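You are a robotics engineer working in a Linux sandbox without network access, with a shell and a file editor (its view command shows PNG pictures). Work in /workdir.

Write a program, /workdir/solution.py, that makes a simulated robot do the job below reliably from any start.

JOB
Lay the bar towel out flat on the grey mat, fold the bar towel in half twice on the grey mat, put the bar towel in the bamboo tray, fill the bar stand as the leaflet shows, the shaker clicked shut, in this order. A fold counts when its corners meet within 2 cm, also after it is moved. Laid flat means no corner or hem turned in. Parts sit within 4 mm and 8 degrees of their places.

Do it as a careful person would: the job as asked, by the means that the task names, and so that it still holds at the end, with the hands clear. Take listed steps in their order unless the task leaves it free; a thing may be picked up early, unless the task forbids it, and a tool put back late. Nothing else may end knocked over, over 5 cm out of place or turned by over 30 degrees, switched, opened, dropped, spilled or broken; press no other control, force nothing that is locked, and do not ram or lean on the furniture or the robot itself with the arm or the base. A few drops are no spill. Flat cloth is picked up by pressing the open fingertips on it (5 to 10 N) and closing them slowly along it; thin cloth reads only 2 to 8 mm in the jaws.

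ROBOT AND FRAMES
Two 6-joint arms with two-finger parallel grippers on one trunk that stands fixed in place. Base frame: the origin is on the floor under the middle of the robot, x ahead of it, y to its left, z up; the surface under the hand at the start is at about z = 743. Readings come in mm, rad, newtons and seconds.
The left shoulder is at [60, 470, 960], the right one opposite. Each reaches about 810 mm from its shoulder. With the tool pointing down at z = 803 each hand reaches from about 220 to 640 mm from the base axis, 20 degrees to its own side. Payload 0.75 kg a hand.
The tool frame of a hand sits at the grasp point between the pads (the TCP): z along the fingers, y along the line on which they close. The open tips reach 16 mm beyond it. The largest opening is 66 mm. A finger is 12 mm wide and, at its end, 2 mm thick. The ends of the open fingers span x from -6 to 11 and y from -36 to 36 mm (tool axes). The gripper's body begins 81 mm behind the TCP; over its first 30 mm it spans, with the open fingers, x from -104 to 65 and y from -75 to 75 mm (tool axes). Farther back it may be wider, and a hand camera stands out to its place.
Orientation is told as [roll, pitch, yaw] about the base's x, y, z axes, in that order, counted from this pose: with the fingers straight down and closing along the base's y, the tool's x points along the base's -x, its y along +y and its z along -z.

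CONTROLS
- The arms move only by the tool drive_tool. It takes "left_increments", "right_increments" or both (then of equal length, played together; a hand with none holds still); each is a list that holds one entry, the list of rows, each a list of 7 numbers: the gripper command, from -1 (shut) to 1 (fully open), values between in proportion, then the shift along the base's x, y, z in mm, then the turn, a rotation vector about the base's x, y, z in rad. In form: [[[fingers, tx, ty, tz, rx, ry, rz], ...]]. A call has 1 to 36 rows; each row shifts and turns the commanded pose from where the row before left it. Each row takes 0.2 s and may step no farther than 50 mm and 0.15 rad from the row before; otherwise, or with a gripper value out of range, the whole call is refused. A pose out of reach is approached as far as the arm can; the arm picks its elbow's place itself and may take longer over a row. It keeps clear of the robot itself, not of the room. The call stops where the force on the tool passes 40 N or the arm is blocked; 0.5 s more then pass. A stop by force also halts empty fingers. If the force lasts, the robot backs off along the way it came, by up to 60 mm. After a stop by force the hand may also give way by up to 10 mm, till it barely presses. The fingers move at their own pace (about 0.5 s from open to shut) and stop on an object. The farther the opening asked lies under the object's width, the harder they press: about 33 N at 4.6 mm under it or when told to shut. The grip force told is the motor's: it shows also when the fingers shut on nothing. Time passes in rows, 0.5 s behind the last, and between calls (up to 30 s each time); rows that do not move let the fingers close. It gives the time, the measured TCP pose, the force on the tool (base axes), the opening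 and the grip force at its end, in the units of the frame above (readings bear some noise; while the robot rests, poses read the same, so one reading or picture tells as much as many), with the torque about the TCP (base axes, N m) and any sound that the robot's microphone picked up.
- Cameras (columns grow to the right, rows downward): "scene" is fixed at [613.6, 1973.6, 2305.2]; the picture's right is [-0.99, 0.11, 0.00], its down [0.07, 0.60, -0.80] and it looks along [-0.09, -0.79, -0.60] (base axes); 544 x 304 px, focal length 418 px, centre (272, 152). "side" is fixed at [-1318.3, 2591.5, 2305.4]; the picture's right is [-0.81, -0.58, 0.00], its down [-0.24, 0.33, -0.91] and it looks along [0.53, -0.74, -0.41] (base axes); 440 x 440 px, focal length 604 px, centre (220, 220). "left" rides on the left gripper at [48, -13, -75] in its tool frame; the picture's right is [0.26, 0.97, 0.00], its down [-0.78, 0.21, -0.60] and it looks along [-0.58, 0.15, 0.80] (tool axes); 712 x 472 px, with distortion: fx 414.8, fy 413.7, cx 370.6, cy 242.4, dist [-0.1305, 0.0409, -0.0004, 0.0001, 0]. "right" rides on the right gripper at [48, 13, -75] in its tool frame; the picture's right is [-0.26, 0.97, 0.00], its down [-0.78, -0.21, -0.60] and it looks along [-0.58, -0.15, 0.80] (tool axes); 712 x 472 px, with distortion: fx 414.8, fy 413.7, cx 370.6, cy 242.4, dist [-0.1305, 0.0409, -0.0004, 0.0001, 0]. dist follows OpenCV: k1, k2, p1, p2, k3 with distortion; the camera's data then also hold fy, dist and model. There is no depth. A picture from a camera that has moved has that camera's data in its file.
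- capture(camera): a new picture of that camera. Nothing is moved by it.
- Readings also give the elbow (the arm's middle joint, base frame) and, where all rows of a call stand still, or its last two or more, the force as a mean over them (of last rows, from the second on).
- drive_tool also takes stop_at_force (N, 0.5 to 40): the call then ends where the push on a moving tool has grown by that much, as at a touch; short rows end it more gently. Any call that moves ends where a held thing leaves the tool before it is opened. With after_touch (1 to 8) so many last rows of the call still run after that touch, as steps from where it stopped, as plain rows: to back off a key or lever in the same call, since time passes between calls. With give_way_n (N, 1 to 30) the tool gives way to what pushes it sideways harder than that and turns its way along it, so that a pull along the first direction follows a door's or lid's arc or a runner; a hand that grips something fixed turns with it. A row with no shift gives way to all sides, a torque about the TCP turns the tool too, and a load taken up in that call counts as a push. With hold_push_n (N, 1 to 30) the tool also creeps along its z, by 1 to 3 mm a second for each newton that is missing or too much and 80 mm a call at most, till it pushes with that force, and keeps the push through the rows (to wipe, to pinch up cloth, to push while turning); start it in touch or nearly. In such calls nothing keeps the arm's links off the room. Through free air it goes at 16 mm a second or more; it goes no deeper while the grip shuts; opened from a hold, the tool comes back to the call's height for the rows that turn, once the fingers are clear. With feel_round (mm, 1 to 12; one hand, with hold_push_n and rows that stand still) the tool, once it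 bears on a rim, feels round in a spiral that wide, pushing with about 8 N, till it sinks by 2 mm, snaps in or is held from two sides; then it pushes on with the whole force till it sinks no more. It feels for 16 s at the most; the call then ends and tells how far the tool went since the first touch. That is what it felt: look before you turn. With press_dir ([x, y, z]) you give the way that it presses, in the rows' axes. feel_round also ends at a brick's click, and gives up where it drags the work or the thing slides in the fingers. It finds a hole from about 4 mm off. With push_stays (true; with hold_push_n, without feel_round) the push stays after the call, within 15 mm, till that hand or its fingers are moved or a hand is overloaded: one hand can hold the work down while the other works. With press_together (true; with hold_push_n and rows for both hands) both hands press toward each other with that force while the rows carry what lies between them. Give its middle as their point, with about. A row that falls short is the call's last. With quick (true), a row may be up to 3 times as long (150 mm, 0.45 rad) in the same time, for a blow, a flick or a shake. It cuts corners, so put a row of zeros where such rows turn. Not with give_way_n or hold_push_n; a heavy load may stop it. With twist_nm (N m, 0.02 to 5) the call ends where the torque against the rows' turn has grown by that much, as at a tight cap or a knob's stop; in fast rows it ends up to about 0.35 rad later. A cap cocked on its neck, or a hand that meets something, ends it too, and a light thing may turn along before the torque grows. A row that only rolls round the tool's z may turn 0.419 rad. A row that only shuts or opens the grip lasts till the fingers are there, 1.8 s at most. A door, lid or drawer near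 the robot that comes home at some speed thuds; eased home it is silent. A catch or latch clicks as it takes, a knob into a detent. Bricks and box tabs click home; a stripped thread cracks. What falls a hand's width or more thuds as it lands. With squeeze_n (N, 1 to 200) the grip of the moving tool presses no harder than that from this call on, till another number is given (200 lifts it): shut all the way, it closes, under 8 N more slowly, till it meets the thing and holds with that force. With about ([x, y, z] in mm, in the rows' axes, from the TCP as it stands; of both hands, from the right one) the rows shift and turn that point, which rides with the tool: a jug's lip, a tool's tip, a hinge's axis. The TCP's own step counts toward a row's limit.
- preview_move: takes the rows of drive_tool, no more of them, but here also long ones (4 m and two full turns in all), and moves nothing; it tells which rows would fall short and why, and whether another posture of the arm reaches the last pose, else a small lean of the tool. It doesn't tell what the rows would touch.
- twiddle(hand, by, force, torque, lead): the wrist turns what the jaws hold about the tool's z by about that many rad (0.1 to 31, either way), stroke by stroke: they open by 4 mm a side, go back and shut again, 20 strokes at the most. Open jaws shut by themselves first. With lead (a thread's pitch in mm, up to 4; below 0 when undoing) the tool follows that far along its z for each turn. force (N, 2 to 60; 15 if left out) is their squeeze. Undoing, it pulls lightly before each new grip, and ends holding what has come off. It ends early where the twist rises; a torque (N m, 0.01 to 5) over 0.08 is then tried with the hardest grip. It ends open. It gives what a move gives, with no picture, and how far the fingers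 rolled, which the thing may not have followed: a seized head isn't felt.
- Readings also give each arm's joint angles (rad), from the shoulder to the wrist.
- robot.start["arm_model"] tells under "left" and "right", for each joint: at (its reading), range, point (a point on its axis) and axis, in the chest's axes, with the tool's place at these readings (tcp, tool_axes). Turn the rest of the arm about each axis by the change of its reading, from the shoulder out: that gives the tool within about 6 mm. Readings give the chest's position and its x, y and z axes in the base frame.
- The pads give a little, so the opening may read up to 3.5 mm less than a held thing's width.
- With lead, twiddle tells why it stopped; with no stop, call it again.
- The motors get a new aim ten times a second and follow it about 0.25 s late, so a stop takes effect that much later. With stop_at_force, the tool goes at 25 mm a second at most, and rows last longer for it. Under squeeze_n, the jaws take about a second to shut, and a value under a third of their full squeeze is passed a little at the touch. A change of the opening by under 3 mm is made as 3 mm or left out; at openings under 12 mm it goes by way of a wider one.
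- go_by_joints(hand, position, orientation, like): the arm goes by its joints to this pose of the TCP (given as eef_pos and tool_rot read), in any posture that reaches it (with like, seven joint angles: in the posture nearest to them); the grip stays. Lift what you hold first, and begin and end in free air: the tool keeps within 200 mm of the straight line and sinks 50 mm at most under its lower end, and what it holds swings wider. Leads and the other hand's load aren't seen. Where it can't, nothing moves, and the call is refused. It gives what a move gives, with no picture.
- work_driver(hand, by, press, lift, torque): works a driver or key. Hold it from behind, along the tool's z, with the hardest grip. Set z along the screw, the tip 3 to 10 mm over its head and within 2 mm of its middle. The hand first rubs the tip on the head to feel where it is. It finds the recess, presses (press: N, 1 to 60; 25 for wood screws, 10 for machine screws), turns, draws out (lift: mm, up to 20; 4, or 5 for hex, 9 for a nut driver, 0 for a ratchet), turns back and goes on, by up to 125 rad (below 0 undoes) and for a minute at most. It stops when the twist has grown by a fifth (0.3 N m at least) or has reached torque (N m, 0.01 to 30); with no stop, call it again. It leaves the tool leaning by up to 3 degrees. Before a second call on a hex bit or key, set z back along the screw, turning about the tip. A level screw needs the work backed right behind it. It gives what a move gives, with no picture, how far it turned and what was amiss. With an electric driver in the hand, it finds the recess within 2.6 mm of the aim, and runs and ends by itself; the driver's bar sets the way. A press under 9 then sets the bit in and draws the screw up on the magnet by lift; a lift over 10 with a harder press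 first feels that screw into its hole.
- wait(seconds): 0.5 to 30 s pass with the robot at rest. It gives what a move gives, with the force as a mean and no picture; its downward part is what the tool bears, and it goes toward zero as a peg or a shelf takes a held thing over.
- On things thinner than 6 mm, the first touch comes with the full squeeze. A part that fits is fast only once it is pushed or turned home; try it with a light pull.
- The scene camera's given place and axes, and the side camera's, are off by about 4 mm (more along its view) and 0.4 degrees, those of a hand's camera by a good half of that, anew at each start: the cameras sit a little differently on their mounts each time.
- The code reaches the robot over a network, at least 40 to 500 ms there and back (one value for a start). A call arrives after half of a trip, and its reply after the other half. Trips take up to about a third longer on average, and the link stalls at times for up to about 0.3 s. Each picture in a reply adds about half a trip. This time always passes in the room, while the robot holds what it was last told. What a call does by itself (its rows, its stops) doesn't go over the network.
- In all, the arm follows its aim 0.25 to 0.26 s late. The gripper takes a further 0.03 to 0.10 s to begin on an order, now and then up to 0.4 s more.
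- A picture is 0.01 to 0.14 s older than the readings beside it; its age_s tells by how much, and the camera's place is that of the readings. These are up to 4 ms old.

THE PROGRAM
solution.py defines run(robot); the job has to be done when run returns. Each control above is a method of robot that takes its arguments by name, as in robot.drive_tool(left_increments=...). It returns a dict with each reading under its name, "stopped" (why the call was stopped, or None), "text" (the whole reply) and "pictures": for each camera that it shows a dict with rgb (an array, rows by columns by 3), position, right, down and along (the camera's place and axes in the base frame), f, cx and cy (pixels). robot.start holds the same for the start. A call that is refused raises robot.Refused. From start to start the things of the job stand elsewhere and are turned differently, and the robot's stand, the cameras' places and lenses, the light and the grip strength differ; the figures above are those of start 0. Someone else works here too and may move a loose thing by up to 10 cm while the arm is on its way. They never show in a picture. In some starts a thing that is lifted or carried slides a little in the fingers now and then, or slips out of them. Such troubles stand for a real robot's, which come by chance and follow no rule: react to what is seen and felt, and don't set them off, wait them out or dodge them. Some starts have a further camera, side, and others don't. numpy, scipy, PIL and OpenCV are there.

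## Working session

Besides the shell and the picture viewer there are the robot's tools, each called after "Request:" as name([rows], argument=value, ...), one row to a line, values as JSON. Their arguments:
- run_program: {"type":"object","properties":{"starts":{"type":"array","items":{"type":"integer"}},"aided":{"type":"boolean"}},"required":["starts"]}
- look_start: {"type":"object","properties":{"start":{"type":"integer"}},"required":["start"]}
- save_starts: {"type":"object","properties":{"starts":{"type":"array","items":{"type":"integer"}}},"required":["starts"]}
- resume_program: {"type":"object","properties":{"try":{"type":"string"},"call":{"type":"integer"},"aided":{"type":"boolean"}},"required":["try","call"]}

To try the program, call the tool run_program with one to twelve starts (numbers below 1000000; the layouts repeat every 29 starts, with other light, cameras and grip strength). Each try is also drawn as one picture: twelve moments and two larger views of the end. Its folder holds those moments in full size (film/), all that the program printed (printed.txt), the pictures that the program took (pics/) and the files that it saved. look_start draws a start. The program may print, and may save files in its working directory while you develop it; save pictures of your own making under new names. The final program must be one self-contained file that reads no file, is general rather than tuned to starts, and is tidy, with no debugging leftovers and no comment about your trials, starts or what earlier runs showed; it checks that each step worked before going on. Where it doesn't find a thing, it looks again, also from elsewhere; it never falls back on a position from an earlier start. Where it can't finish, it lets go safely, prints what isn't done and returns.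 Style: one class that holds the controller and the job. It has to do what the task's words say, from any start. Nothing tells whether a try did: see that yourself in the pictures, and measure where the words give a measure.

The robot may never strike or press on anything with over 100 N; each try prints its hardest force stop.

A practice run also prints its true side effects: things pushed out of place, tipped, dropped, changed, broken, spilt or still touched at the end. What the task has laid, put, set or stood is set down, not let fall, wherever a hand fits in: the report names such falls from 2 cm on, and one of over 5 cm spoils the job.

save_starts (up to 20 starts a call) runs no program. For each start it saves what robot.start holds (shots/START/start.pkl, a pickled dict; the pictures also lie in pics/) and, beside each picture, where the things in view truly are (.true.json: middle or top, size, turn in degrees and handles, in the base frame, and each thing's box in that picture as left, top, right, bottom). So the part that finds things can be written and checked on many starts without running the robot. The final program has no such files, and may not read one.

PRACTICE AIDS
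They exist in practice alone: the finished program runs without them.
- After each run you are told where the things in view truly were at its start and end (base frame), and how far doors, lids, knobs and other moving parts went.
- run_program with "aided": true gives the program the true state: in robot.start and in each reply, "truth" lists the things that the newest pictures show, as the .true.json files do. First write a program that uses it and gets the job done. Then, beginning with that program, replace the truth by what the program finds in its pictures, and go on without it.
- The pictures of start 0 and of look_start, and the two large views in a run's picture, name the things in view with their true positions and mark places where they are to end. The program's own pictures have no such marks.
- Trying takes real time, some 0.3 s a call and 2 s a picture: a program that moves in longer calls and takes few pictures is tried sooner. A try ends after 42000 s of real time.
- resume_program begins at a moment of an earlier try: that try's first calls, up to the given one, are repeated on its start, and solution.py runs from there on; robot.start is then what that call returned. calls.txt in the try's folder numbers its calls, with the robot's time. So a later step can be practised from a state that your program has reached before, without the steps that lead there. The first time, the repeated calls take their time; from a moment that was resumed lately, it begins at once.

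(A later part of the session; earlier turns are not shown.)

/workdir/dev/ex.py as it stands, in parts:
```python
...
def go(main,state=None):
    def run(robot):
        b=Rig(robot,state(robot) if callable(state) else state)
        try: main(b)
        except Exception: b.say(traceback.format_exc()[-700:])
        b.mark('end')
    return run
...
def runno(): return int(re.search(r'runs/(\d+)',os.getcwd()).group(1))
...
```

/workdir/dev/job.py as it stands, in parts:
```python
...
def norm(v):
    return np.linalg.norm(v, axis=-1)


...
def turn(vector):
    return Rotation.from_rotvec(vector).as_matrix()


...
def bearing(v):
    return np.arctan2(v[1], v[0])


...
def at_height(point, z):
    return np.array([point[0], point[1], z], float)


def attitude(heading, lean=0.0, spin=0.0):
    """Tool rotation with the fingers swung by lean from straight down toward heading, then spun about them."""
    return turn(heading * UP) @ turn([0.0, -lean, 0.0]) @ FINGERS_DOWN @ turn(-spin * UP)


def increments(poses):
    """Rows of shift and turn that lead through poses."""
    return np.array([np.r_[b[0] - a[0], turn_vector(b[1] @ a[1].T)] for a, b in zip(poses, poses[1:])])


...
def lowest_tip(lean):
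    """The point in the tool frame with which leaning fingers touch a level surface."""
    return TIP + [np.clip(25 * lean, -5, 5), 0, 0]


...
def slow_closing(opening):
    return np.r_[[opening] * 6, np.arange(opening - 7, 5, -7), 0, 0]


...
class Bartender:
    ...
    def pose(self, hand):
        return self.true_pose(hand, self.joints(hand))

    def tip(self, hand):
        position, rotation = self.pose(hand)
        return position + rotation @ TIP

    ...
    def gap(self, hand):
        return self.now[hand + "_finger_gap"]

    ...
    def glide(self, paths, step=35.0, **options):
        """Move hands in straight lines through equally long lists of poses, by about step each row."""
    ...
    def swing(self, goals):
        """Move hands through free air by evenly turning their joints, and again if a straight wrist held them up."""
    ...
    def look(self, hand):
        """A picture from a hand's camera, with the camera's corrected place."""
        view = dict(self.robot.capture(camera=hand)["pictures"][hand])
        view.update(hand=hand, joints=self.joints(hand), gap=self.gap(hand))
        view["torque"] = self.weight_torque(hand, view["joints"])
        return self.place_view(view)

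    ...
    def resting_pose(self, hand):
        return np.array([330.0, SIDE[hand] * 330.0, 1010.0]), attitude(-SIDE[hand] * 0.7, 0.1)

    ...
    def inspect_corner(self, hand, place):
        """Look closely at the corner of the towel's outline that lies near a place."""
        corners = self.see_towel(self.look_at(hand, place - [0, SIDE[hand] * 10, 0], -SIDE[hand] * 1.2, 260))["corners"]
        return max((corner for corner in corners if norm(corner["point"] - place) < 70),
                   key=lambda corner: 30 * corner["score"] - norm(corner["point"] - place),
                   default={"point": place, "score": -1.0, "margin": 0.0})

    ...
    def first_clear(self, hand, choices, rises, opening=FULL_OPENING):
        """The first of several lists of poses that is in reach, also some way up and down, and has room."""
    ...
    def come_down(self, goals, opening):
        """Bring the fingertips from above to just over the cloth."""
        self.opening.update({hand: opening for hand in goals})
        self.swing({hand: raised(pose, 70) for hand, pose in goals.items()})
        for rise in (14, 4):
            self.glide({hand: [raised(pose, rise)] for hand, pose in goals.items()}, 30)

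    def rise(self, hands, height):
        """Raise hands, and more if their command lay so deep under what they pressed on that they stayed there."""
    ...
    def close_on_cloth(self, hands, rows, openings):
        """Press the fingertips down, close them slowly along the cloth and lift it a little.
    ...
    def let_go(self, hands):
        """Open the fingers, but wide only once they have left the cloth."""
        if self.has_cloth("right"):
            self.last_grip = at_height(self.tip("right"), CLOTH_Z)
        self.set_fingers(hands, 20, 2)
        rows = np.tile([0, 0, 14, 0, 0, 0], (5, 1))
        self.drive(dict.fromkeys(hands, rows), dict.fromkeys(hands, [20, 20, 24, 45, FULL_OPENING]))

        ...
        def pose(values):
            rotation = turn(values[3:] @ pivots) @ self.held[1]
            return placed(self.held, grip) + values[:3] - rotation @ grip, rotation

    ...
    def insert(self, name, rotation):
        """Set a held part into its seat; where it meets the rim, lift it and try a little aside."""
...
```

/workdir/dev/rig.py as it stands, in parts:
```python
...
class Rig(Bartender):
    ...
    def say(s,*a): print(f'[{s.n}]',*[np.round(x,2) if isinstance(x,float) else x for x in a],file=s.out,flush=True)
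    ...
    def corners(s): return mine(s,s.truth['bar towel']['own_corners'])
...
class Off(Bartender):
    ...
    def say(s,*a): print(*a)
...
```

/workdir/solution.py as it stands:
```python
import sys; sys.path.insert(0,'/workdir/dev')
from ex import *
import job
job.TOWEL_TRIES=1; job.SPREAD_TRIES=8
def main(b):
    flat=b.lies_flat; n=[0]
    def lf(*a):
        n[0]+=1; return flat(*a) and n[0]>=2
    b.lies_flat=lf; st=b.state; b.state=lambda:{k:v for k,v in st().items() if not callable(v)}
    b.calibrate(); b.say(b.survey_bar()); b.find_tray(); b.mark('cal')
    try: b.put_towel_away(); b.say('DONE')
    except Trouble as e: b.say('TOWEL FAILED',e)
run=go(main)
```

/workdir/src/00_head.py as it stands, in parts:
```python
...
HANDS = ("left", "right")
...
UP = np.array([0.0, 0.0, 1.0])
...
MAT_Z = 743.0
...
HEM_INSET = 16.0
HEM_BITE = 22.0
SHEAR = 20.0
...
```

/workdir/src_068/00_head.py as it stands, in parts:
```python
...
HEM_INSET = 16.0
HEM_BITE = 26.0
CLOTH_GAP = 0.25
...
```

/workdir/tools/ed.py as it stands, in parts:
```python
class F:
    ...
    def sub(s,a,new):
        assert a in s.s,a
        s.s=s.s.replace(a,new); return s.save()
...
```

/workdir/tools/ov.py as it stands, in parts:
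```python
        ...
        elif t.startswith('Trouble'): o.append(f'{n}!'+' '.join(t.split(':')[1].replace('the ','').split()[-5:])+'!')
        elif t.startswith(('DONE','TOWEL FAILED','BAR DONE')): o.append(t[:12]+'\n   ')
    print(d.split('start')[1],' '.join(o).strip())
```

View /workdir/view/a.jpg

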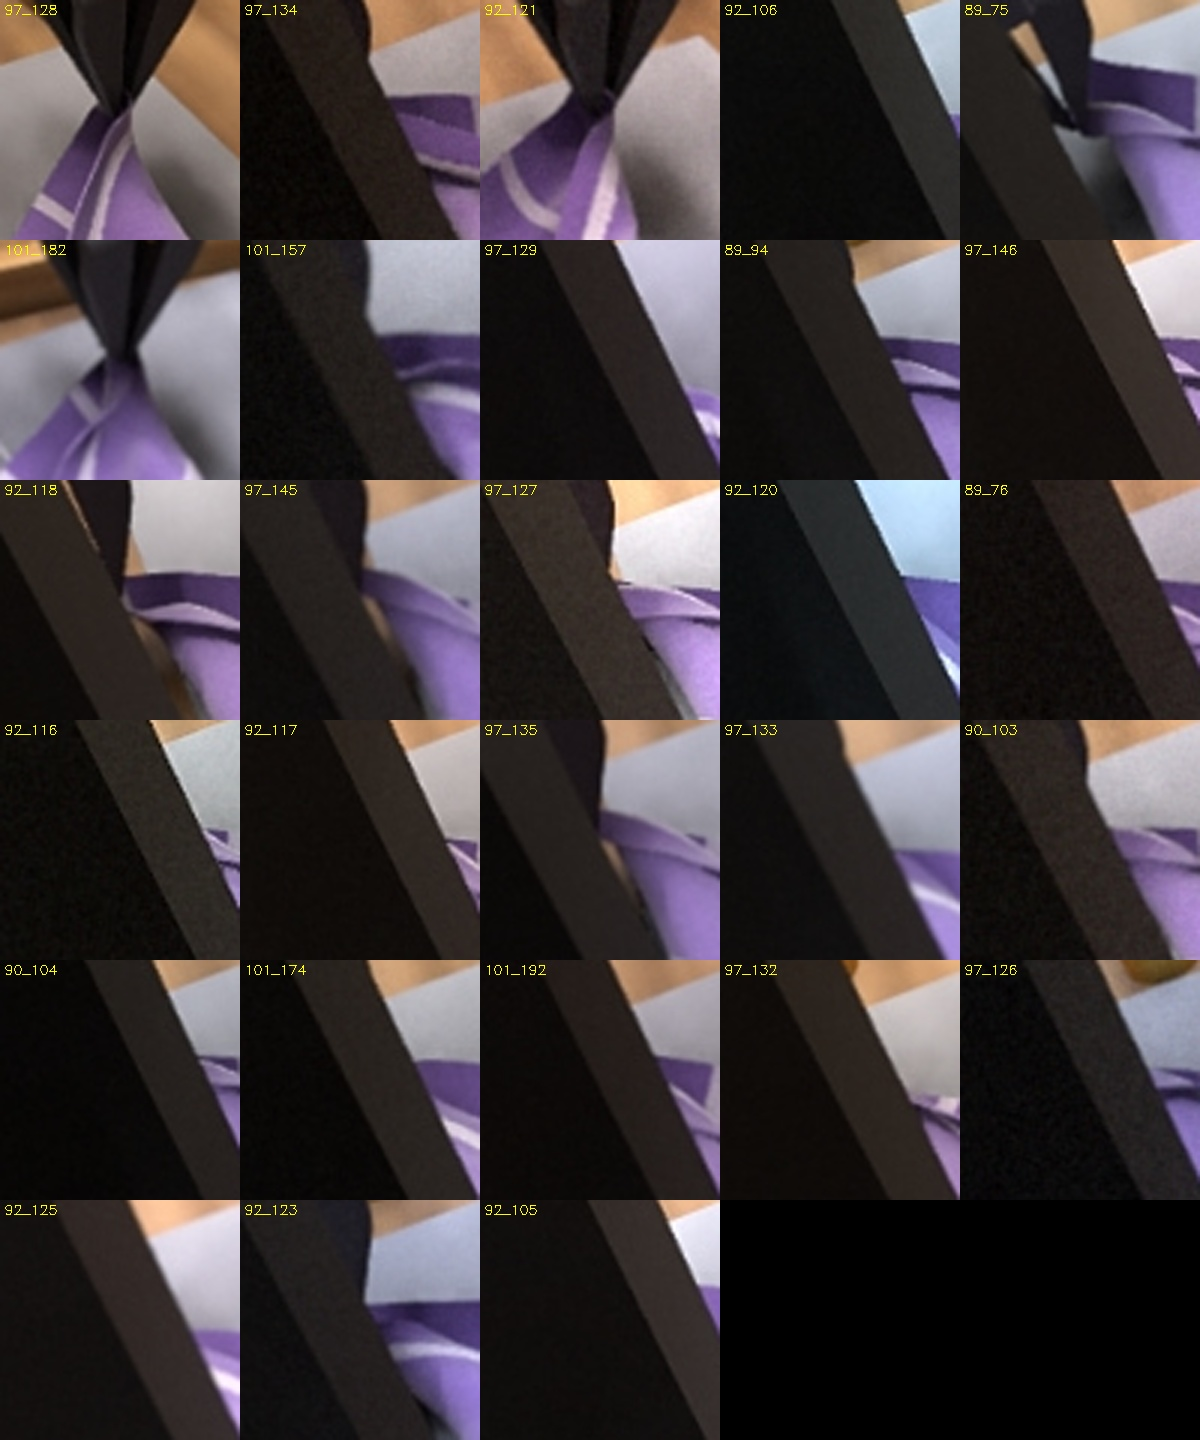

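```bash
cd /workdir && cat dev/shear.py; cat dev/variants.txt; ls runs/092_start124/*.pkl; grep -n "TRUE\|flat?" runs/092_start124/out.txt | sed -n 1,12p | cut -c1-150; cat tools/ed.py
```

```text
import sys; sys.path.insert(0,'/workdir/dev')
from ex import *
import job
V=eval(open('/workdir/dev/variants.txt').read())
def main(b):
    job.SHEAR=V[runno()]; b.come_down=lambda *a:0; b.mark=lambda n:0; b.opening=dict.fromkeys(HANDS,52)
    c={'point':b.mat+0,'score':1,'margin':15.3}
    b.fold_lengthwise({'axes':np.eye(3),'middle':b.towel_place()},{w:{h:c for h in HANDS} for w in(1,-1)})
    b.slide_to_middle(); b.square_grip(); b.look('right'); b.tw()
run=go(main,'/workdir/runs/092_start124/state_170_flat.pkl')
{99:0,100:20,101:12}
runs/092_start124/calls.pkl
runs/092_start124/state_147_W.pkl
runs/092_start124/state_159_laid.pkl
runs/092_start124/state_170_flat.pkl
runs/092_start124/state_178_f1.pkl
runs/092_start124/state_389_W.pkl
runs/092_start124/state_401_laid.pkl
runs/092_start124/state_412_flat.pkl
runs/092_start124/state_420_f1.pkl
runs/092_start124/state_447_f2.pkl
runs/092_start124/state_463_tray.pkl
runs/092_start124/state_469_bar.pkl
runs/092_start124/state_491_heldtin.pkl
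runs/092_start124/state_552_helddome.pkl
runs/092_start124/state_585_heldcap.pkl
runs/092_start124/state_626_heldjigger.pkl
runs/092_start124/state_64_cal.pkl
runs/092_start124/state_731_heldjigger.pkl
runs/092_start124/state_786_heldbottle.pkl
runs/092_start124/state_851_heldmuddler.pkl
runs/092_start124/state_882_end.pkl
6:[67]    TRUE [[167, -456, -2], [270, -439, 7], [155, -312, 1], [130, -439, -2]] 0.18 815.0 
10:[84]    TRUE [[-100, -231, 7], [-106, -330, 37], [-23, -288, 18], [-67, -188, 6]] 0.14 870.0 
13:[92]    TRUE [[-79, -212, 10], [-117, -334, 4], [-13, -290, 6], [-59, -194, 5]] 0.16 827.0 
17:[108]    TRUE [[-129, -83, 10], [-26, 35, 2], [-54, -182, 1], [-35, -290, 69]] 0.36 851.0 
20:[116]    TRUE [[-125, -83, 12], [-26, 35, 3], [-54, -182, 1], [-19, -293, 31]] 0.39 806.0 
24:[133]    TRUE [[-24, -131, 1], [-51, -322, 102], [-63, 10, 1], [-49, 100, 4]] 0.45 845.0 
29:[147]    TRUE [[-152, -128, 4], [86, -246, 1], [-159, 21, 1], [61, 158, 41]] 0.56 784.0 
37:[162]    TRUE [[-151, -173, 2], [123, -180, 1], [118, 194, 11], [-156, 195, 3]] 0.99 754.0 
38:[170] flat? [81, 87, 83, 86] 6.0
43:[179]    TRUE [[-17, -180, 1], [-15, -175, 2], [-40, 199, 13], [-17, 196, 1]] 0.51 761.0 
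45:[185]    TRUE [[-24, -182, 1], [-20, -176, 1], [-39, 197, 13], [-16, 194, 1]] 0.32 861.0 
47:[188]    TRUE [[-24, -182, 1], [-20, -176, 1], [-39, 197, 13], [-16, 194, 1]] 0.32 860.0 
class F:
    def __init__(s,p): s.p='/workdir/src/'+p; s.s=open(s.p).read()
    def rep(s,a,b,new):
        i=s.s.index(a); j=s.s.index(b,i+1) if b else len(s.s); s.s=s.s[:i]+new+s.s[j:]; return s.save()
    def sub(s,a,new):
        assert a in s.s,a
        s.s=s.s.replace(a,new); return s.save()
    def save(s): open(s.p,'w').write(s.s); return s
```

```bash
cd /workdir && python3 - <<'EOF'
import sys; sys.path.insert(0,'tools')
from ed import F
F('00_head.py').sub('HEM_BITE = 22.0','HEM_BITE = 26.0')
EOF
python3 tools/build.py
cat > dev/tip.py <<'EOF'
import sys; sys.path.insert(0,'/workdir/dev')
from ex import *
import job
V=eval(open('/workdir/dev/variants.txt').read())
def ep(point,inward,rotation,roll,opening):
    rolled=turn(roll*np.cross(inward,UP))@rotation
    tip=at_height(point,MAT_Z)+max(opening,10)/2*(abs(roll)*UP-inward)
    return tip-rolled@lowest_tip(-rotation[2,0]),rolled
def take(b,hand,c,inset=16,bite=26,prof=None,skew0=0):
    point=c['point']+inset*c['long']+bite*c['short']; along,inward=c['long'],c['short']
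    if prof is None: op=slow_closing(bite+11); rl=2/np.maximum(op,14)
    else: op,rl=np.array([prof[0]]*5+list(prof)).T
    sg=np.sign(np.cross(along,inward)[2])
    ch=sorted((abs(l)+4*abs(s),s+sg*skew0,l) for s in np.linspace(-.3,.3,5) for l in np.linspace(-.5,.9,29))
    path=b.first_clear(hand,([ep(point,turn(s*UP)@inward,attitude(bearing(along)+s,l),r,w) for w,r in zip(op,rl)] for _,s,l in ch),(-10,70),op[0]-10)
    b.come_down({hand:path[0]},op[0]); t0=b.tip(hand)-c['point']
    b.close_on_cloth([hand],increments(path),op[1:])
    b.look(hand); T=b.corners(); p,R=b.pose(hand); i=norm(T-p).argmin()
    b.say('TIP',hand,'c%d'%i,'in',t0@along,((T[i]-p)@R).round(),b.gap(hand),'lean',R[:,2]@along)
    b.glide({hand:[(p+R[:,1]*0-20*inward+30*UP,R),(p-30*inward-18*UP,R)]},20); b.say('gap',b.gap(hand))
    b.let_go([hand])
    c=b.inspect_corner(hand,c['point']-10*inward); T=b.corners(); b.say('AFTER',c['score'],T[i,2]-743,463.6-norm((T[i]-T[i-2])[:2]))
def main(b):
    b.mark=lambda n:0; b.opening=dict.fromkeys(HANDS,52); b.rise(list(HANDS),80); b.swing({'left':b.resting_pose('left')})
    for h,i in (('right',1),('left',3)):
        c=b.inspect_corner(h,b.corners()[i]); b.say('before',c['score'],b.corners()[i,2]-743)
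        take(b,h,c,**V[runno()]); b.swing({h:b.resting_pose(h)})
run=go(main,'/workdir/runs/092_start124/state_170_flat.pkl')
EOF
cat > dev/variants.txt <<'EOF'
{102:{},103:dict(inset=9),104:dict(prof=[(37,.05),(30,.05),(25,.03),(21,-.1),(17,-.24),(13,-.35),(9,-.35),(0,-.25),(0,-.15)]),105:dict(inset=12,bite=24)}
EOF
cp dev/tip.py solution.py
```

```text
(no output)
```

Request:
resume_program(try="092_start124", call=173, aided=true)

```text
start 124: the program ran to its end; ended at 352 s after 11 calls; force stops 0; side effects: none; picture: runs/102_start124/film.png
truly, at the start (base frame, mm): bar towel middle [627.0, -422.0, 761.0], its own corners [[629.0, -484.0, 741.0], [732.0, -465.0, 750.0], [615.0, -340.0, 744.0], [592.0, -467.0, 741.0]], 18% lying open; grey mat top [456.0, -30.0, 743.0], turned -90.0 degrees; towel tray top [404.0, -452.0, 746.0], turned -91.0 degrees; bamboo bar stand middle [592.0, 238.0, 755.0], turned -8.0 degrees; gold shaker tin middle [385.0, 305.0, 790.0], turned -3.0 degrees; gold jigger middle [288.0, 280.0, 777.0], turned 5.0 degrees; small bitters bottle middle [445.0, 404.0, 785.0], turned -172.0 degrees; wooden muddler middle [355.0, 376.0, 802.0], turned -86.0 degrees; gold strainer dome middle [325.0, 478.0, 764.0], turned 13.0 degrees; gold shaker cap middle [478.0, 338.0, 751.0], turned 125.0 degrees
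truly, at the end (base frame, mm): bar towel middle [441.0, -22.0, 745.0], its own corners [[310.0, -208.0, 745.0], [557.0, -214.0, 744.0], [575.0, 160.0, 753.0], [299.0, 163.0, 745.0]], 98% lying open; grey mat top [456.0, -30.0, 743.0], turned -90.0 degrees; towel tray top [404.0, -452.0, 746.0], turned -91.0 degrees; bamboo bar stand middle [592.0, 238.0, 755.0], turned -8.0 degrees; gold shaker tin middle [385.0, 305.0, 790.0], turned -3.0 degrees; gold jigger middle [288.0, 280.0, 777.0], turned 5.0 degrees; small bitters bottle middle [445.0, 404.0, 785.0], turned -172.0 degrees; wooden muddler middle [355.0, 376.0, 802.0], turned -86.0 degrees; gold strainer dome middle [325.0, 478.0, 764.0], turned 13.0 degrees; gold shaker cap middle [478.0, 338.0, 751.0], turned 125.0 degrees; bamboo tray middle [404.0, -452.0, 751.0], turned -91.0 degrees
```

```bash
cd /workdir; cat runs/102_*/out.txt
```

```text
[174] before 0.85 1.0
[180] pinch {'right': 0.0}
[181] TIP right c1 in 19.54 [30. -8. 22.] 0.0 lean 0.24
[181] Traceback (most recent call last):
  File "/workdir/dev/ex.py", line 5, in run
    try: main(b)
         ~~~~^^^
  File "solution.py", line 27, in main
    take(b,h,c,**V[runno()]); b.swing({h:b.resting_pose(h)})
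    ~~~~^^^^^^^^^^^^^^^^^^^^
  File "solution.py", line 20, in take
    b.glide({hand:[(p+R[:,1]*0-20*inward+30*UP,R),(p-30*inward-18*UP,R)]},20); b.say('gap',b.gap(hand))
    ~~~~~~~^^^^^^^^^^^^^^^^^^^^^^^^^^^^^^^^^^^^^^^^^^^^^^^^^^^^^^^^^^^^^^^^^^
  File "/workdir/dev/job.py", line 567, in glide
    raise Trouble(f"the {hand} hand cannot reach {np.round(pose[0])}")
job.Trouble: the right hand cannot reach [ 578. -197.  803.]
```

```bash
cd /workdir && python3 - <<'EOF'
s=open('dev/tip.py').read()
s=s.replace("    b.glide({hand:[(p+R[:,1]*0-20*inward+30*UP,R),(p-30*inward-18*UP,R)]},20); b.say('gap',b.gap(hand))","    b.glide({hand:[(p+20*inward+30*UP,R),(p-5*inward-18*UP,R)]},20); b.say('gap',b.gap(hand))")
s=s.replace("    b.close_on_cloth([hand]","    b.look(hand); b.close_on_cloth([hand]")
open('dev/tip.py','w').write(s)
EOF
cat > dev/variants.txt <<'EOF'
{103:{},104:dict(inset=9),105:dict(prof=[(37,.05),(30,.05),(25,.03),(21,-.1),(17,-.24),(13,-.35),(9,-.35),(0,-.25),(0,-.15)]),106:dict(prof=[(37,.0),(30,.0),(23,.0),(16,0),(9,0),(0,0),(0,0)])}
EOF
cp dev/tip.py solution.py
```

```text
(no output)
```

Request:
resume_program(try="092_start124", call=173, aided=true)

```text
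start 124: the program ran to its end; ended at 380 s after 33 calls; force stops 0; side effects: none; picture: runs/103_start124/film.png
truly, at the start (base frame, mm): bar towel middle [627.0, -422.0, 761.0], its own corners [[629.0, -484.0, 741.0], [732.0, -465.0, 750.0], [615.0, -340.0, 744.0], [592.0, -467.0, 741.0]], 18% lying open; grey mat top [456.0, -30.0, 743.0], turned -90.0 degrees; towel tray top [404.0, -452.0, 746.0], turned -91.0 degrees; bamboo bar stand middle [592.0, 238.0, 755.0], turned -8.0 degrees; gold shaker tin middle [385.0, 305.0, 790.0], turned -3.0 degrees; gold jigger middle [288.0, 280.0, 777.0], turned 5.0 degrees; small bitters bottle middle [445.0, 404.0, 785.0], turned -172.0 degrees; wooden muddler middle [355.0, 376.0, 802.0], turned -86.0 degrees; gold strainer dome middle [325.0, 478.0, 764.0], turned 13.0 degrees; gold shaker cap middle [478.0, 338.0, 751.0], turned 125.0 degrees
truly, at the end (base frame, mm): bar towel middle [439.0, -14.0, 744.0], its own corners [[301.0, -195.0, 745.0], [578.0, -204.0, 744.0], [570.0, 165.0, 753.0], [302.0, 173.0, 748.0]], 97% lying open; grey mat top [456.0, -30.0, 743.0], turned -90.0 degrees; towel tray top [404.0, -452.0, 746.0], turned -91.0 degrees; bamboo bar stand middle [592.0, 238.0, 755.0], turned -8.0 degrees; gold shaker tin middle [385.0, 305.0, 790.0], turned -3.0 degrees; gold jigger middle [288.0, 280.0, 777.0], turned 5.0 degrees; small bitters bottle middle [445.0, 404.0, 785.0], turned -172.0 degrees; wooden muddler middle [355.0, 376.0, 802.0], turned -86.0 degrees; gold strainer dome middle [325.0, 478.0, 764.0], turned 13.0 degrees; gold shaker cap middle [478.0, 338.0, 751.0], turned 125.0 degrees; bamboo tray middle [404.0, -452.0, 751.0], turned -91.0 degrees
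```

Request:
resume_program(try="092_start124", call=173, aided=true)

```text
start 124: the program ran to its end; ended at 380 s after 33 calls; force stops 0; side effects: none; picture: runs/104_start124/film.png
truly, at the start (base frame, mm): bar towel middle [627.0, -422.0, 761.0], its own corners [[629.0, -484.0, 741.0], [732.0, -465.0, 750.0], [615.0, -340.0, 744.0], [592.0, -467.0, 741.0]], 18% lying open; grey mat top [456.0, -30.0, 743.0], turned -90.0 degrees; towel tray top [404.0, -452.0, 746.0], turned -91.0 degrees; bamboo bar stand middle [592.0, 238.0, 755.0], turned -8.0 degrees; gold shaker tin middle [385.0, 305.0, 790.0], turned -3.0 degrees; gold jigger middle [288.0, 280.0, 777.0], turned 5.0 degrees; small bitters bottle middle [445.0, 404.0, 785.0], turned -172.0 degrees; wooden muddler middle [355.0, 376.0, 802.0], turned -86.0 degrees; gold strainer dome middle [325.0, 478.0, 764.0], turned 13.0 degrees; gold shaker cap middle [478.0, 338.0, 751.0], turned 125.0 degrees
truly, at the end (base frame, mm): bar towel middle [441.0, -21.0, 745.0], its own corners [[303.0, -201.0, 745.0], [567.0, -213.0, 748.0], [579.0, 153.0, 753.0], [308.0, 165.0, 755.0]], 96% lying open; grey mat top [456.0, -30.0, 743.0], turned -90.0 degrees; towel tray top [404.0, -452.0, 746.0], turned -91.0 degrees; bamboo bar stand middle [592.0, 238.0, 755.0], turned -8.0 degrees; gold shaker tin middle [385.0, 305.0, 790.0], turned -3.0 degrees; gold jigger middle [288.0, 280.0, 777.0], turned 5.0 degrees; small bitters bottle middle [445.0, 404.0, 785.0], turned -172.0 degrees; wooden muddler middle [355.0, 376.0, 802.0], turned -86.0 degrees; gold strainer dome middle [325.0, 478.0, 764.0], turned 13.0 degrees; gold shaker cap middle [478.0, 338.0, 751.0],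 turned 125.0 degrees; bamboo tray middle [404.0, -452.0, 751.0], turned -91.0 degrees
```

Request:
resume_program(try="092_start124", call=173, aided=true)

```text
start 124: the program ran to its end; ended at 375 s after 33 calls; force stops 0; side effects: none; picture: runs/105_start124/film.png
truly, at the start (base frame, mm): bar towel middle [627.0, -422.0, 761.0], its own corners [[629.0, -484.0, 741.0], [732.0, -465.0, 750.0], [615.0, -340.0, 744.0], [592.0, -467.0, 741.0]], 18% lying open; grey mat top [456.0, -30.0, 743.0], turned -90.0 degrees; towel tray top [404.0, -452.0, 746.0], turned -91.0 degrees; bamboo bar stand middle [592.0, 238.0, 755.0], turned -8.0 degrees; gold shaker tin middle [385.0, 305.0, 790.0], turned -3.0 degrees; gold jigger middle [288.0, 280.0, 777.0], turned 5.0 degrees; small bitters bottle middle [445.0, 404.0, 785.0], turned -172.0 degrees; wooden muddler middle [355.0, 376.0, 802.0], turned -86.0 degrees; gold strainer dome middle [325.0, 478.0, 764.0], turned 13.0 degrees; gold shaker cap middle [478.0, 338.0, 751.0], turned 125.0 degrees
truly, at the end (base frame, mm): bar towel middle [439.0, -15.0, 744.0], its own corners [[301.0, -198.0, 745.0], [574.0, -206.0, 744.0], [574.0, 163.0, 753.0], [299.0, 172.0, 751.0]], 99% lying open; grey mat top [456.0, -30.0, 743.0], turned -90.0 degrees; towel tray top [404.0, -452.0, 746.0], turned -91.0 degrees; bamboo bar stand middle [592.0, 238.0, 755.0], turned -8.0 degrees; gold shaker tin middle [385.0, 305.0, 790.0], turned -3.0 degrees; gold jigger middle [288.0, 280.0, 777.0], turned 5.0 degrees; small bitters bottle middle [445.0, 404.0, 785.0], turned -172.0 degrees; wooden muddler middle [355.0, 376.0, 802.0], turned -86.0 degrees; gold strainer dome middle [325.0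, 478.0, 764.0], turned 13.0 degrees; gold shaker cap middle [478.0, 338.0, 751.0], turned 125.0 degrees; bamboo tray middle [404.0, -452.0, 751.0], turned -91.0 degrees
```

Request:
resume_program(try="092_start124", call=173, aided=true)

```text
start 124: the program ran to its end; ended at 377 s after 32 calls; force stops 0; side effects: none; picture: runs/106_start124/film.png
truly, at the start (base frame, mm): bar towel middle [627.0, -422.0, 761.0], its own corners [[629.0, -484.0, 741.0], [732.0, -465.0, 750.0], [615.0, -340.0, 744.0], [592.0, -467.0, 741.0]], 18% lying open; grey mat top [456.0, -30.0, 743.0], turned -90.0 degrees; towel tray top [404.0, -452.0, 746.0], turned -91.0 degrees; bamboo bar stand middle [592.0, 238.0, 755.0], turned -8.0 degrees; gold shaker tin middle [385.0, 305.0, 790.0], turned -3.0 degrees; gold jigger middle [288.0, 280.0, 777.0], turned 5.0 degrees; small bitters bottle middle [445.0, 404.0, 785.0], turned -172.0 degrees; wooden muddler middle [355.0, 376.0, 802.0], turned -86.0 degrees; gold strainer dome middle [325.0, 478.0, 764.0], turned 13.0 degrees; gold shaker cap middle [478.0, 338.0, 751.0], turned 125.0 degrees
truly, at the end (base frame, mm): bar towel middle [443.0, -20.0, 745.0], its own corners [[320.0, -207.0, 745.0], [548.0, -212.0, 744.0], [574.0, 159.0, 753.0], [304.0, 160.0, 758.0]], 93% lying open; grey mat top [456.0, -30.0, 743.0], turned -90.0 degrees; towel tray top [404.0, -452.0, 746.0], turned -91.0 degrees; bamboo bar stand middle [592.0, 238.0, 755.0], turned -8.0 degrees; gold shaker tin middle [385.0, 305.0, 790.0], turned -3.0 degrees; gold jigger middle [288.0, 280.0, 777.0], turned 5.0 degrees; small bitters bottle middle [445.0, 404.0, 785.0], turned -172.0 degrees; wooden muddler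 middle [355.0, 376.0, 802.0], turned -86.0 degrees; gold strainer dome middle [325.0, 478.0, 764.0], turned 13.0 degrees; gold shaker cap middle [478.0, 338.0, 751.0], turned 125.0 degrees; bamboo tray middle [404.0, -452.0, 751.0], turned -91.0 degrees
```

```bash
cd /workdir; for r in 103 104 105 106; do echo == $r; grep -v "pinch" runs/${r}_*/out.txt | tail -12; done
```

```text
== 103
[174] before 0.84 1.0
[182] TIP right c1 in 21.08 [33. -8. 33.] 0.0 lean 0.24
[183] gap 0.0
[187] AFTER 0.81 1.0 -4.42
[190] before 0.83 3.0
[197] TIP left c3 in 17.22 [14. -0. -2.] 1.5 lean -0.01
[198] gap 1.5
[202] AFTER 0.78 5.0 -3.63
== 104
[174] before 0.85 1.0
[182] TIP right c1 in 12.96 [22. -2.  5.] 1.9 lean 0.18
[183] gap 1.9
[187] AFTER 0.86 4.0 3.36
[190] before 0.82 2.0
[197] TIP left c3 in 9.92 [6. 0. 7.] 1.9 lean -0.01
[198] gap 1.9
[202] AFTER 0.52 12.0 5.38
== 105
[174] before 0.84 1.0
[182] TIP right c1 in 18.52 [ 27. -18.  46.] 0.0 lean 0.12
[183] gap 0.0
[187] AFTER 0.75 1.0 0.78
[190] before 0.84 2.0
[197] TIP left c3 in 17.03 [18. -1.  0.] 1.5 lean -0.04
[198] gap 1.5
[202] AFTER 0.53 8.0 -3.85
== 106
[174] before 0.84 1.0
[181] TIP right c1 in 16.3 [23. -1. 19.] 2.3 lean 0.04
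[182] gap 1.9
[186] AFTER 0.65 2.0 20.1
[189] before 0.84 2.0
[196] TIP left c3 in 16.04 [11. -0.  4.] 1.9 lean -0.04
[197] gap 1.9
[201] AFTER 0.71 15.0 18.72
```

```bash
cd /workdir && for r in 092 097 101; do python3 tools/ov.py $r | tr -d '\n' | sed 's/    BAR DONE/\n/g; s/DONE/DONE\n/g; s/FAILED/FAILED\n/g' | grep -v '^ *$' | cut -c1-420; done
```

```text
105 72:A30 t391 t385 W1 L 128:FLAT(1.0) 154:d375[1,5] 159:d368[2,4] 166:d7[-1,2] 185:d5[1,0] DONE
106 72:A30 t410 W1 L 121:FLAT(0.98) 147:d370[1,3] 152:d363[1,5] 159:d21[-2,8] 178:d18[-4,11] DONE
116 72:A30 t404 W1 L 122:FLAT(0.99) 150:d374[0,4] 155:d364[1,5] 162:d8[-1,2] 181:d7[-2,2] DONE
117 72:A30 t396 W1 109!is not in right hand! 127:FLAT(0.98) 154:d377[1,4] 159:d367[0,4] 166:d10[-2,4] 185:d9[0,4] DONE
    363!in row 5 (left hand)! 397!in row 5 (left hand)! BAR DONE
118 72:A30 t402 W1 L 121:FLAT(1.0) 151:d368[0,4] 156!folded towel do not meet! 169:A46 175!is not in right hand! 187:A46 t388 t323 206!end in an open corner! 219:A46 224!is not in right hand! 236:A46 t395 W1 L L 317:FLAT(0.99) 343:d374[0,4] 348:d364[0,4] 355:d11[-3,4] 374:d10[-2,2] DONE
119 72:A30 t360 84!end in an open corner! 97:A46 t389 t369 t394 W1 L 161:FLAT(0.98) 187:d370[2,3] 192:d365[1,4] 199:d11[-2,6] 218:d13[-2,5] DONE
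120 72:A30 t387 W1 L 122:FLAT(1.0) 148:d374[0,3] 153:d364[0,4] 160:d18[0,8] 179:d13[1,3] DONE
    249!in row 1 (left hand)! 394!in row 5 (left hand)! BAR DONE
121 72:A42 t240 83!end in an open corner! 96:A30 t420 t409 W-1 L 151:FLAT(1.0) 178:d368[1,5] 183:d357[1,8] 190:d14[-5,8] 209:d12[-4,5] DONE
122 72:A30 t399 t392 t392 t350 105!end in an open corner! 123!hand cannot get at towel! 127!hand cannot get at towel! 129!hold of a long hem! 147:A30 t403 W-1 L 196:FLAT(0.97) 222:d373[1,3] 227:d367[1,4] 234:d10[-2,4] 253:d9[-1,4] DONE
    395!None [481.6 283.9 761. ]! BAR DONE
123 72:A30 t411 W1 L 121:FLAT(0.97) 149:d372[1,2] 154:d365[1,4] 161:d16[-3,9] 180:d12[-1,8] DONE
124 72:A42 t155 84!end in an open corner! 97:A30 t350 108!end in an open corner! 121:A30 t411 W-1 L 170:FLAT(0.99) 196:d377[20,4] 196!of folded towel falls short! 209:A46 t352 t285 228!end in an open corner! 241:A46 247!is not in right hand! 260:A46 t315 272!end in an open corner! 285:A30 t331 t424 t416 t402 318!end in an open corner! 331:A30 t334 343!end in an open corner! 356:A46 t366 t377 W1 L 412:FLAT(0.98) 438:d
    527!dome None [340. 471.7 793.6]! 706!place None [300.2 275.8 811.4]! BAR DONE
125 72:A30 t393 W1 L 143:FLAT(0.97) 169:d374[2,3] 174:d369[1,4] 181:d11[-2,4] 200:d12[-2,8] DONE
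126 72:A30 t387 W1 L 131:FLAT(0.95) 157:d371[2,4] 162:d364[1,3] 169:d8[-1,5] 188:d13[-2,9] DONE
127 72:A30 t389 W1 L 122:FLAT(0.98) 150:d373[1,3] 155:d367[1,4] 162:d13[-2,6] 181:d18[-6,12] DONE
128 72:A30 t285 83!end in an open corner! 96:A30 t396 t399 t377 t299 131!end in an open corner! 144:A30 t402 W-1 L 194:FLAT(1.0) 220:d375[0,3] 225:d362[0,3] 232:d30[-1,2] 251:d27[-3,2] DONE
129 72:A30 t375 W-1 98!flap does not lie open! 111:A30 t371 122!end in an open corner! 135:A46 t396 W1 163!flap does not lie open! 176:A30 t412 t405 t415 t388 W1 L L L 311:FLAT(1.0) 338:d375[0,8] 343:d364[-1,10] 350:d29[-9,-6] 369:d25[-7,4] DONE
    594!place None [264.2 229.1 811.5]! BAR DONE
130 70:A30 t319 83!end in an open corner! 96:A30 t355 t366 114!end in an open corner! 127:A30 t431 W1 165!is not in left hand! 197!not where it should be! 212!hand cannot get at towel! 217!hold of a long hem! 235:A30 t417 t409 t414 W1 L 299:FLAT(0.99) 325:d375[1,6] 330:d367[1,9] 337:d16[0,6] 356:d17[-3,0] DONE
131 72:A30 t391 t391 t397 t355 104!end in an open corner! L L 212!is not in right hand! 231:A30 t381 t298 250!end in an open corner! 263:A30 t372 t403 t408 t400 W1 L 333:FLAT(0.99) 359:d370[1,3] 364:d367[1,6] 371:d11[-5,8] 390:d16[-4,4] DONE
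    600!found None [538.7 313.2 939.3]! 619!None [ 378.3 165.6 1086.8]! 634!be None [176.7 115.4 933.3]! 649!be None [178.5 120.6 935.1]! 668!None [ 380. 165.8 1086.9]! 683!be None [176.9 108.4 934.7]! 698!be None [175.4 115.9 934.5]! 713!be None [175.5 118.5 934.6]! 728!be None [177.8 112.4 934.5]! 743!be None [177.9 127.2 934.4]! 758!be None [174.7 118.4 935.1]! 777!None [ 380.2 164.7 1087.5]!132 72:A30 t376 W1 L 1
133 72:A30 t375 t363 t390 W1 L 134:FLAT(1.0) 160:d376[1,4] 165:d364[1,4] 172:d14[-2,8] 191:d13[-4,8] DONE
    214!in row 6 (left hand)! BAR DONE
134 72:A30 t411 W1 L L L L L L 298:A46 t412 W-1 L 346:FLAT(0.98) 373:d370[2,4] 378:d359[2,4] 385:d8[-1,8] 404:d10[-2,4] DONE
135 72:A30 t403 W1 L 122:FLAT(0.99) 149:d374[1,4] 154:d367[1,5] 161:d16[-1,7] 189:d19[-6,14] 189!of folded towel falls short! 199:A46 t325 210!end in an open corner! 223:A30 t342 t321 242!end in an open corner! 255:A30 t343 t340 273!end in an open corner! 286:A46 t391 t402 t405 t383 320!end in an open corner! 333:A30 t403 t422 t431 t423 367!end in an open corner! 380:A30 t432 t407 t423 t407 415!end in an open corner!
    1007!dome None [425.9 254.7 792.5]! BAR DONE
145 72:A30 t402 W1 L 122:FLAT(0.99) 149:d378[0,4] 154:d369[0,4] 161:d21[-4,8] 180:d10[-2,6] DONE
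146 72:A30 t394 W1 L 122:FLAT(0.97) 150:d374[0,2] 155:d364[0,4] 162:d15[1,4] 181:d20[-7,13] DONE
155 72:A30 t398 W1 L L 163:FLAT(0.98) 192:d382[-1,7] 197:d375[-1,8] 204!folded towel do not meet! TOWEL FAILED
157 72:A30 t312 83!end in an open corner! 96:A30 t375 t418 W1 L 170!is not in right hand! 206!is not in right hand! 225:A46 t385 t373 t379 t383 t360 266!end in an open corner! 279:A46 t317 t324 t314 t317 t312 319!end in an open corner! 332:A30 t367 W-1 L L 413!towel does not lie flat! TOWEL FAILED
158 80:A30 t376 t389 W1 L 176!stopped while they carried towel! 195:A30 t357 t393 W-1 231:A30 W1 L 267:FLAT(0.99) 293:d373[1,3] 298:d360[2,4] 305:d12[-3,4] 324:d6[-2,-1] DONE
159 72:A30 t387 W-1 103:A30 W1 115!flap does not lie open! 128:A30 t424 W-1 L L 209:FLAT(1.0) 235:d376[3,4] 240:d366[2,4] 247:d4[-1,2] 266:d5[-2,0] DONE
174 72:A30 t401 W1 121!is not in left hand! L 181:FLAT(0.99) 207:d373[1,4] 212:d369[1,6] 219:d15[11,6] 238:d14[6,7] DONE
177 72:A30 t401 94!is not in left hand! 113:A30 t407 W1 L 161:A30 t302 173!end in an open corner! 186:A46 t338 t307 204!end in an open corner! 217:A46 223!is not in right hand! 235:A46 t349 t322 t341 t345 t300 276!end in an open corner! 289:A30 t422 W1 L 359!is not in left hand! 377!towel does not lie flat! TOWEL FAILED
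179 72:A42 t196 83!end in an open corner! 96:A30 t404 t320 W-1 131:A46 137!is not in right hand! L 185:FLAT(0.98) 214:d376[1,3] 219:d366[2,4] 226:d11[-2,3] 245:d11[-3,1] DONE
180 72:A30 t389 W1 L L 152:FLAT(0.99) 180:d375[0,3] 185:d370[0,3] 192:d17[-2,4] 211:d14[-5,0] DONE
182 72:A42 t182 83!end in an open corner! 96:A46 102!is not in right hand! 114:A30 t380 t378 W1 149!flap does not lie open! 162:A30 t426 W-1 L 231!stopped while they carried towel! 250:A30 t368 W1 L 302:FLAT(1.0) 328:d374[2,3] 333:d364[2,5] 340:d16[-3,5] 359:d22[-2,7] DONE
189 70:A30 t397 t369 t365 t393 W1 L L 171:FLAT(0.96) 197:d376[0,4] 202:d370[0,4] 209:d7[-3,0] 228:d7[-2,1] DONE
192 72:A30 t396 t383 t400 W1 L L 168:FLAT(0.99) 196:d379[0,4] 201:d370[0,4] 208:d10[-2,3] 227:d6[0,0] DONE
```

```bash
cd /workdir && sed -n 5,16p runs/092_start106/out.txt | cut -c1-150; grep -n "" runs/092_start106/calls.txt | sed -n 78,92p | cut -c1-110; sed -n 5,16p runs/097_start134/out.txt | cut -c1-150; ls runs/092_start106/*cal* runs/097_start134/*cal*
```

```text
[67] RECT [255. 133.] 98.0
[67]    TRUE [[199, -378, 1], [290, -342, 3], [231, -265, 25], [109, -387, -2]] 0.17 826.0 
[72] any corner 0.76 30 [ 110.5 -383.8    1. ]
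[77] pinch {'right': 2.7}
[83] end len 410.05 score 0.86 95
[83]    TRUE [[-86, -1, 4], [-39, 95, 1], [-78, -117, 1], [-63, -335, 95]] 0.5 842.0 
[85] take left 0.87
[91] pinch {'left': 1.5}
[93] taut 371.27 372 False [ 6.9 -7.5  2.5] [4.5 3.5 1.2]
[98] flap 1 [ 1.1 -1.9]
[98]    TRUE [[23, 41, 2], [-169, 156, 28], [27, -137, 1], [-204, -249, 6]] 0.56 786.0 
[98] MARK W t 174.4
78:78 130.6 s drive_tool
79:79 134.1 s drive_tool
80:80 138.3 s drive_tool
81:81 140.2 s drive_tool
82:82 142.6 s drive_tool
83:83 142.8 s capture
84:84 144.5 s drive_tool
85:85 144.7 s capture
86:86 146.1 s drive_tool
87:87 147.1 s drive_tool
88:88 148.0 s drive_tool
89:89 151.2 s drive_tool
90:90 152.2 s drive_tool
91:91 153.3 s drive_tool
92:92 156.0 s drive_tool
[67] RECT [151. 250.] 69.0
[67]    TRUE [[253, -428, -2], [326, -387, -2], [286, -355, 1], [188, -499, -2]] 0.19 816.0 
[72] any corner 0.79 30 [ 185.7 -500.6    1. ]
[78] pinch {'right': 2.2}
[84] end len 411.05 score 0.84 95
[84]    TRUE [[-76, -1, 1], [-78, 89, 2], [-47, -115, 1], [-54, -318, 113]] 0.5 856.0 
[86] take left 0.86
[92] pinch {'left': 2.0}
[94] taut 371.63 372 False [ 4.2 -4.5  1.2] [5.2 4.  1.1]
[99] flap 1 [ 1.2 -3.3]
[99]    TRUE [[41, 37, 1], [-175, 148, 33], [33, -133, 1], [-200, -242, 11]] 0.55 788.0 
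[99] MARK W t 186.5
runs/092_start106/calls.pkl
runs/092_start106/calls.txt
runs/092_start106/state_64_cal.pkl
runs/097_start134/calls.pkl
runs/097_start134/calls.txt
runs/097_start134/state_64_cal.pkl
```

```bash
cd /workdir && python3 - <<'EOF'
s=open('dev/tip.py').read()
i=s.index('def main')
s=s[:i]+'''def main(b):
    b.mark=lambda n:0; b.opening={'left':66,'right':0}
    b.look('left'); T=b.corners(); i=T[:,1].argmax()
    c=b.inspect_corner('left',T[i]); b.say('before',c['score'],T[i,2]-743,V[runno()])
    take(b,'left',c,**V[runno()])
run=go(main,lambda r:sorted(glob.glob('/workdir/runs/09[27]_start%s/state_*_cal.pkl'%os.getcwd().split('start')[1]))[0])
'''
open('dev/tip.py','w').write(s)
EOF
cat > dev/variants.txt <<'EOF'
{107:{},108:dict(inset=11),109:dict(skew0=.25),110:dict(skew0=-.25),111:{}}
EOF
cp dev/tip.py solution.py
```

```text
(no output)
```

Request:
resume_program(try="092_start106", call=83, aided=true)

```text
start 106: the program ran to its end; ended at 160 s after 16 calls; force stops 0; side effects: bar towel is still touched; picture: runs/107_start106/film.png
truly, at the start (base frame, mm): bar towel middle [646.0, -349.0, 764.0], its own corners [[657.0, -407.0, 744.0], [748.0, -371.0, 746.0], [688.0, -294.0, 768.0], [567.0, -416.0, 741.0]], 17% lying open; grey mat top [456.0, -30.0, 743.0], turned -90.0 degrees; towel tray top [398.0, -415.0, 746.0], turned -88.0 degrees; bamboo bar stand middle [569.0, 314.0, 755.0], turned 117.0 degrees; gold shaker tin middle [406.0, 412.0, 790.0], turned 36.0 degrees; gold jigger middle [331.0, 254.0, 777.0], turned 169.0 degrees; small bitters bottle middle [531.0, 510.0, 785.0], turned -176.0 degrees; wooden muddler middle [314.0, 373.0, 802.0], turned -67.0 degrees; gold strainer dome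 middle [424.0, 258.0, 764.0], turned -106.0 degrees; gold shaker cap middle [333.0, 317.0, 751.0], turned -151.0 degrees; bamboo tray middle [398.0, -415.0, 751.0], turned -88.0 degrees
truly, at the end (base frame, mm): bar towel middle [396.0, -152.0, 766.0], its own corners [[375.0, -35.0, 746.0], [403.0, 59.0, 744.0], [378.0, -148.0, 744.0], [396.0, -366.0, 838.0]], 50% lying open; grey mat top [456.0, -30.0, 743.0], turned -90.0 degrees; towel tray top [398.0, -415.0, 746.0], turned -88.0 degrees; bamboo bar stand middle [569.0, 314.0, 755.0], turned 117.0 degrees; gold shaker tin middle [406.0, 412.0, 790.0], turned 36.0 degrees; gold jigger middle [331.0, 254.0, 777.0], turned 169.0 degrees; small bitters bottle middle [531.0, 510.0, 785.0], turned -176.0 degrees; wooden muddler middle [314.0, 373.0, 802.0], turned -67.0 degrees; gold strainer dome middle [424.0, 258.0, 764.0], turned -106.0 degrees; gold shaker cap middle [333.0, 317.0, 751.0], turned -151.0 degrees; bamboo tray middle [398.0, -415.0, 751.0], turned -88.0 degrees; leaflet middle [775.0, 223.0, 873.0], turned -91.0 degrees
```

Request:
resume_program(try="092_start106", call=83, aided=true)

```text
start 106: the program ran to its end; ended at 160 s after 16 calls; force stops 0; side effects: bar towel is still touched; picture: runs/108_start106/film.png
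truly, at the start (base frame, mm): bar towel middle [646.0, -349.0, 764.0], its own corners [[657.0, -407.0, 744.0], [748.0, -371.0, 746.0], [688.0, -294.0, 768.0], [567.0, -416.0, 741.0]], 17% lying open; grey mat top [456.0, -30.0, 743.0], turned -90.0 degrees; towel tray top [398.0, -415.0, 746.0], turned -88.0 degrees; bamboo bar stand middle [569.0, 314.0, 755.0], turned 117.0 degrees; gold shaker tin middle [406.0, 412.0, 790.0], turned 36.0 degrees; gold jigger middle [331.0, 254.0, 777.0], turned 169.0 degrees; small bitters bottle middle [531.0, 510.0, 785.0], turned -176.0 degrees; wooden muddler middle [314.0, 373.0, 802.0], turned -67.0 degrees; gold strainer dome middle [424.0, 258.0, 764.0], turned -106.0 degrees; gold shaker cap middle [333.0, 317.0, 751.0], turned -151.0 degrees; bamboo tray middle [398.0, -415.0, 751.0], turned -88.0 degrees
truly, at the end (base frame, mm): bar towel middle [397.0, -151.0, 766.0], its own corners [[369.0, -34.0, 744.0], [401.0, 66.0, 745.0], [379.0, -147.0, 744.0], [396.0, -366.0, 838.0]], 50% lying open; grey mat top [456.0, -30.0, 743.0], turned -90.0 degrees; towel tray top [398.0, -415.0, 746.0], turned -88.0 degrees; bamboo bar stand middle [569.0, 314.0, 755.0], turned 117.0 degrees; gold shaker tin middle [406.0, 412.0, 790.0], turned 36.0 degrees; gold jigger middle [331.0, 254.0, 777.0], turned 169.0 degrees; small bitters bottle middle [531.0, 510.0, 785.0], turned -176.0 degrees; wooden muddler middle [314.0, 373.0, 802.0], turned -67.0 degrees; gold strainer dome middle [424.0, 258.0, 764.0], turned -106.0 degrees; gold shaker cap middle [333.0, 317.0, 751.0], turned -151.0 degrees; bamboo tray middle [398.0, -415.0, 751.0], turned -88.0 degrees; leaflet middle [775.0, 223.0, 873.0], turned -91.0 degrees
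```

Request:
resume_program(try="092_start106", call=83, aided=true)

```text
start 106: the program ran to its end; ended at 160 s after 16 calls; force stops 0; side effects: bar towel is still touched; picture: runs/109_start106/film.png
truly, at the start (base frame, mm): bar towel middle [646.0, -349.0, 764.0], its own corners [[657.0, -407.0, 744.0], [748.0, -371.0, 746.0], [688.0, -294.0, 768.0], [567.0, -416.0, 741.0]], 17% lying open; grey mat top [456.0, -30.0, 743.0], turned -90.0 degrees; towel tray top [398.0, -415.0, 746.0], turned -88.0 degrees; bamboo bar stand middle [569.0, 314.0, 755.0], turned 117.0 degrees; gold shaker tin middle [406.0, 412.0, 790.0], turned 36.0 degrees; gold jigger middle [331.0, 254.0, 777.0], turned 169.0 degrees; small bitters bottle middle [531.0, 510.0, 785.0], turned -176.0 degrees; wooden muddler middle [314.0, 373.0, 802.0], turned -67.0 degrees; gold strainer dome middle [424.0, 258.0, 764.0], turned -106.0 degrees; gold shaker cap middle [333.0, 317.0, 751.0], turned -151.0 degrees; bamboo tray middle [398.0, -415.0, 751.0], turned -88.0 degrees
truly, at the end (base frame, mm): bar towel middle [398.0, -151.0, 766.0], its own corners [[369.0, -34.0, 744.0], [407.0, 69.0, 745.0], [378.0, -147.0, 744.0], [396.0, -366.0, 838.0]], 51% lying open; grey mat top [456.0, -30.0, 743.0], turned -90.0 degrees; towel tray top [398.0, -415.0, 746.0], turned -88.0 degrees; bamboo bar stand middle [569.0, 314.0, 755.0], turned 117.0 degrees; gold shaker tin middle [406.0, 412.0, 790.0], turned 36.0 degrees; gold jigger middle [331.0, 254.0, 777.0], turned 169.0 degrees; small bitters bottle middle [531.0, 510.0, 785.0], turned -176.0 degrees; wooden muddler middle [314.0, 373.0, 802.0], turned -67.0 degrees; gold strainer dome middle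 [424.0, 258.0, 764.0], turned -106.0 degrees; gold shaker cap middle [333.0, 317.0, 751.0], turned -151.0 degrees; bamboo tray middle [398.0, -415.0, 751.0], turned -88.0 degrees; leaflet middle [775.0, 223.0, 873.0], turned -91.0 degrees
```

Request:
resume_program(try="092_start106", call=83, aided=true)

```text
start 106: the program ran to its end; ended at 161 s after 16 calls; force stops 0; side effects: bar towel is still touched; picture: runs/110_start106/film.png
truly, at the start (base frame, mm): bar towel middle [646.0, -349.0, 764.0], its own corners [[657.0, -407.0, 744.0], [748.0, -371.0, 746.0], [688.0, -294.0, 768.0], [567.0, -416.0, 741.0]], 17% lying open; grey mat top [456.0, -30.0, 743.0], turned -90.0 degrees; towel tray top [398.0, -415.0, 746.0], turned -88.0 degrees; bamboo bar stand middle [569.0, 314.0, 755.0], turned 117.0 degrees; gold shaker tin middle [406.0, 412.0, 790.0], turned 36.0 degrees; gold jigger middle [331.0, 254.0, 777.0], turned 169.0 degrees; small bitters bottle middle [531.0, 510.0, 785.0], turned -176.0 degrees; wooden muddler middle [314.0, 373.0, 802.0], turned -67.0 degrees; gold strainer dome middle [424.0, 258.0, 764.0], turned -106.0 degrees; gold shaker cap middle [333.0, 317.0, 751.0], turned -151.0 degrees; bamboo tray middle [398.0, -415.0, 751.0], turned -88.0 degrees
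truly, at the end (base frame, mm): bar towel middle [398.0, -152.0, 765.0], its own corners [[376.0, -36.0, 747.0], [411.0, 56.0, 744.0], [377.0, -149.0, 744.0], [396.0, -366.0, 838.0]], 51% lying open; grey mat top [456.0, -30.0, 743.0], turned -90.0 degrees; towel tray top [398.0, -415.0, 746.0], turned -88.0 degrees; bamboo bar stand middle [569.0, 314.0, 755.0], turned 117.0 degrees; gold shaker tin middle [406.0, 412.0, 790.0], turned 36.0 degrees; gold jigger middle [331.0, 254.0, 777.0], turned 169.0 degrees; small bitters bottle middle [531.0, 510.0, 785.0], turned -176.0 degrees; wooden muddler middle [314.0, 373.0, 802.0], turned -67.0 degrees; gold strainer dome middle [424.0, 258.0, 764.0], turned -106.0 degrees; gold shaker cap middle [333.0, 317.0, 751.0], turned -151.0 degrees; bamboo tray middle [398.0, -415.0, 751.0], turned -88.0 degrees; leaflet middle [775.0, 223.0, 873.0], turned -91.0 degrees
```

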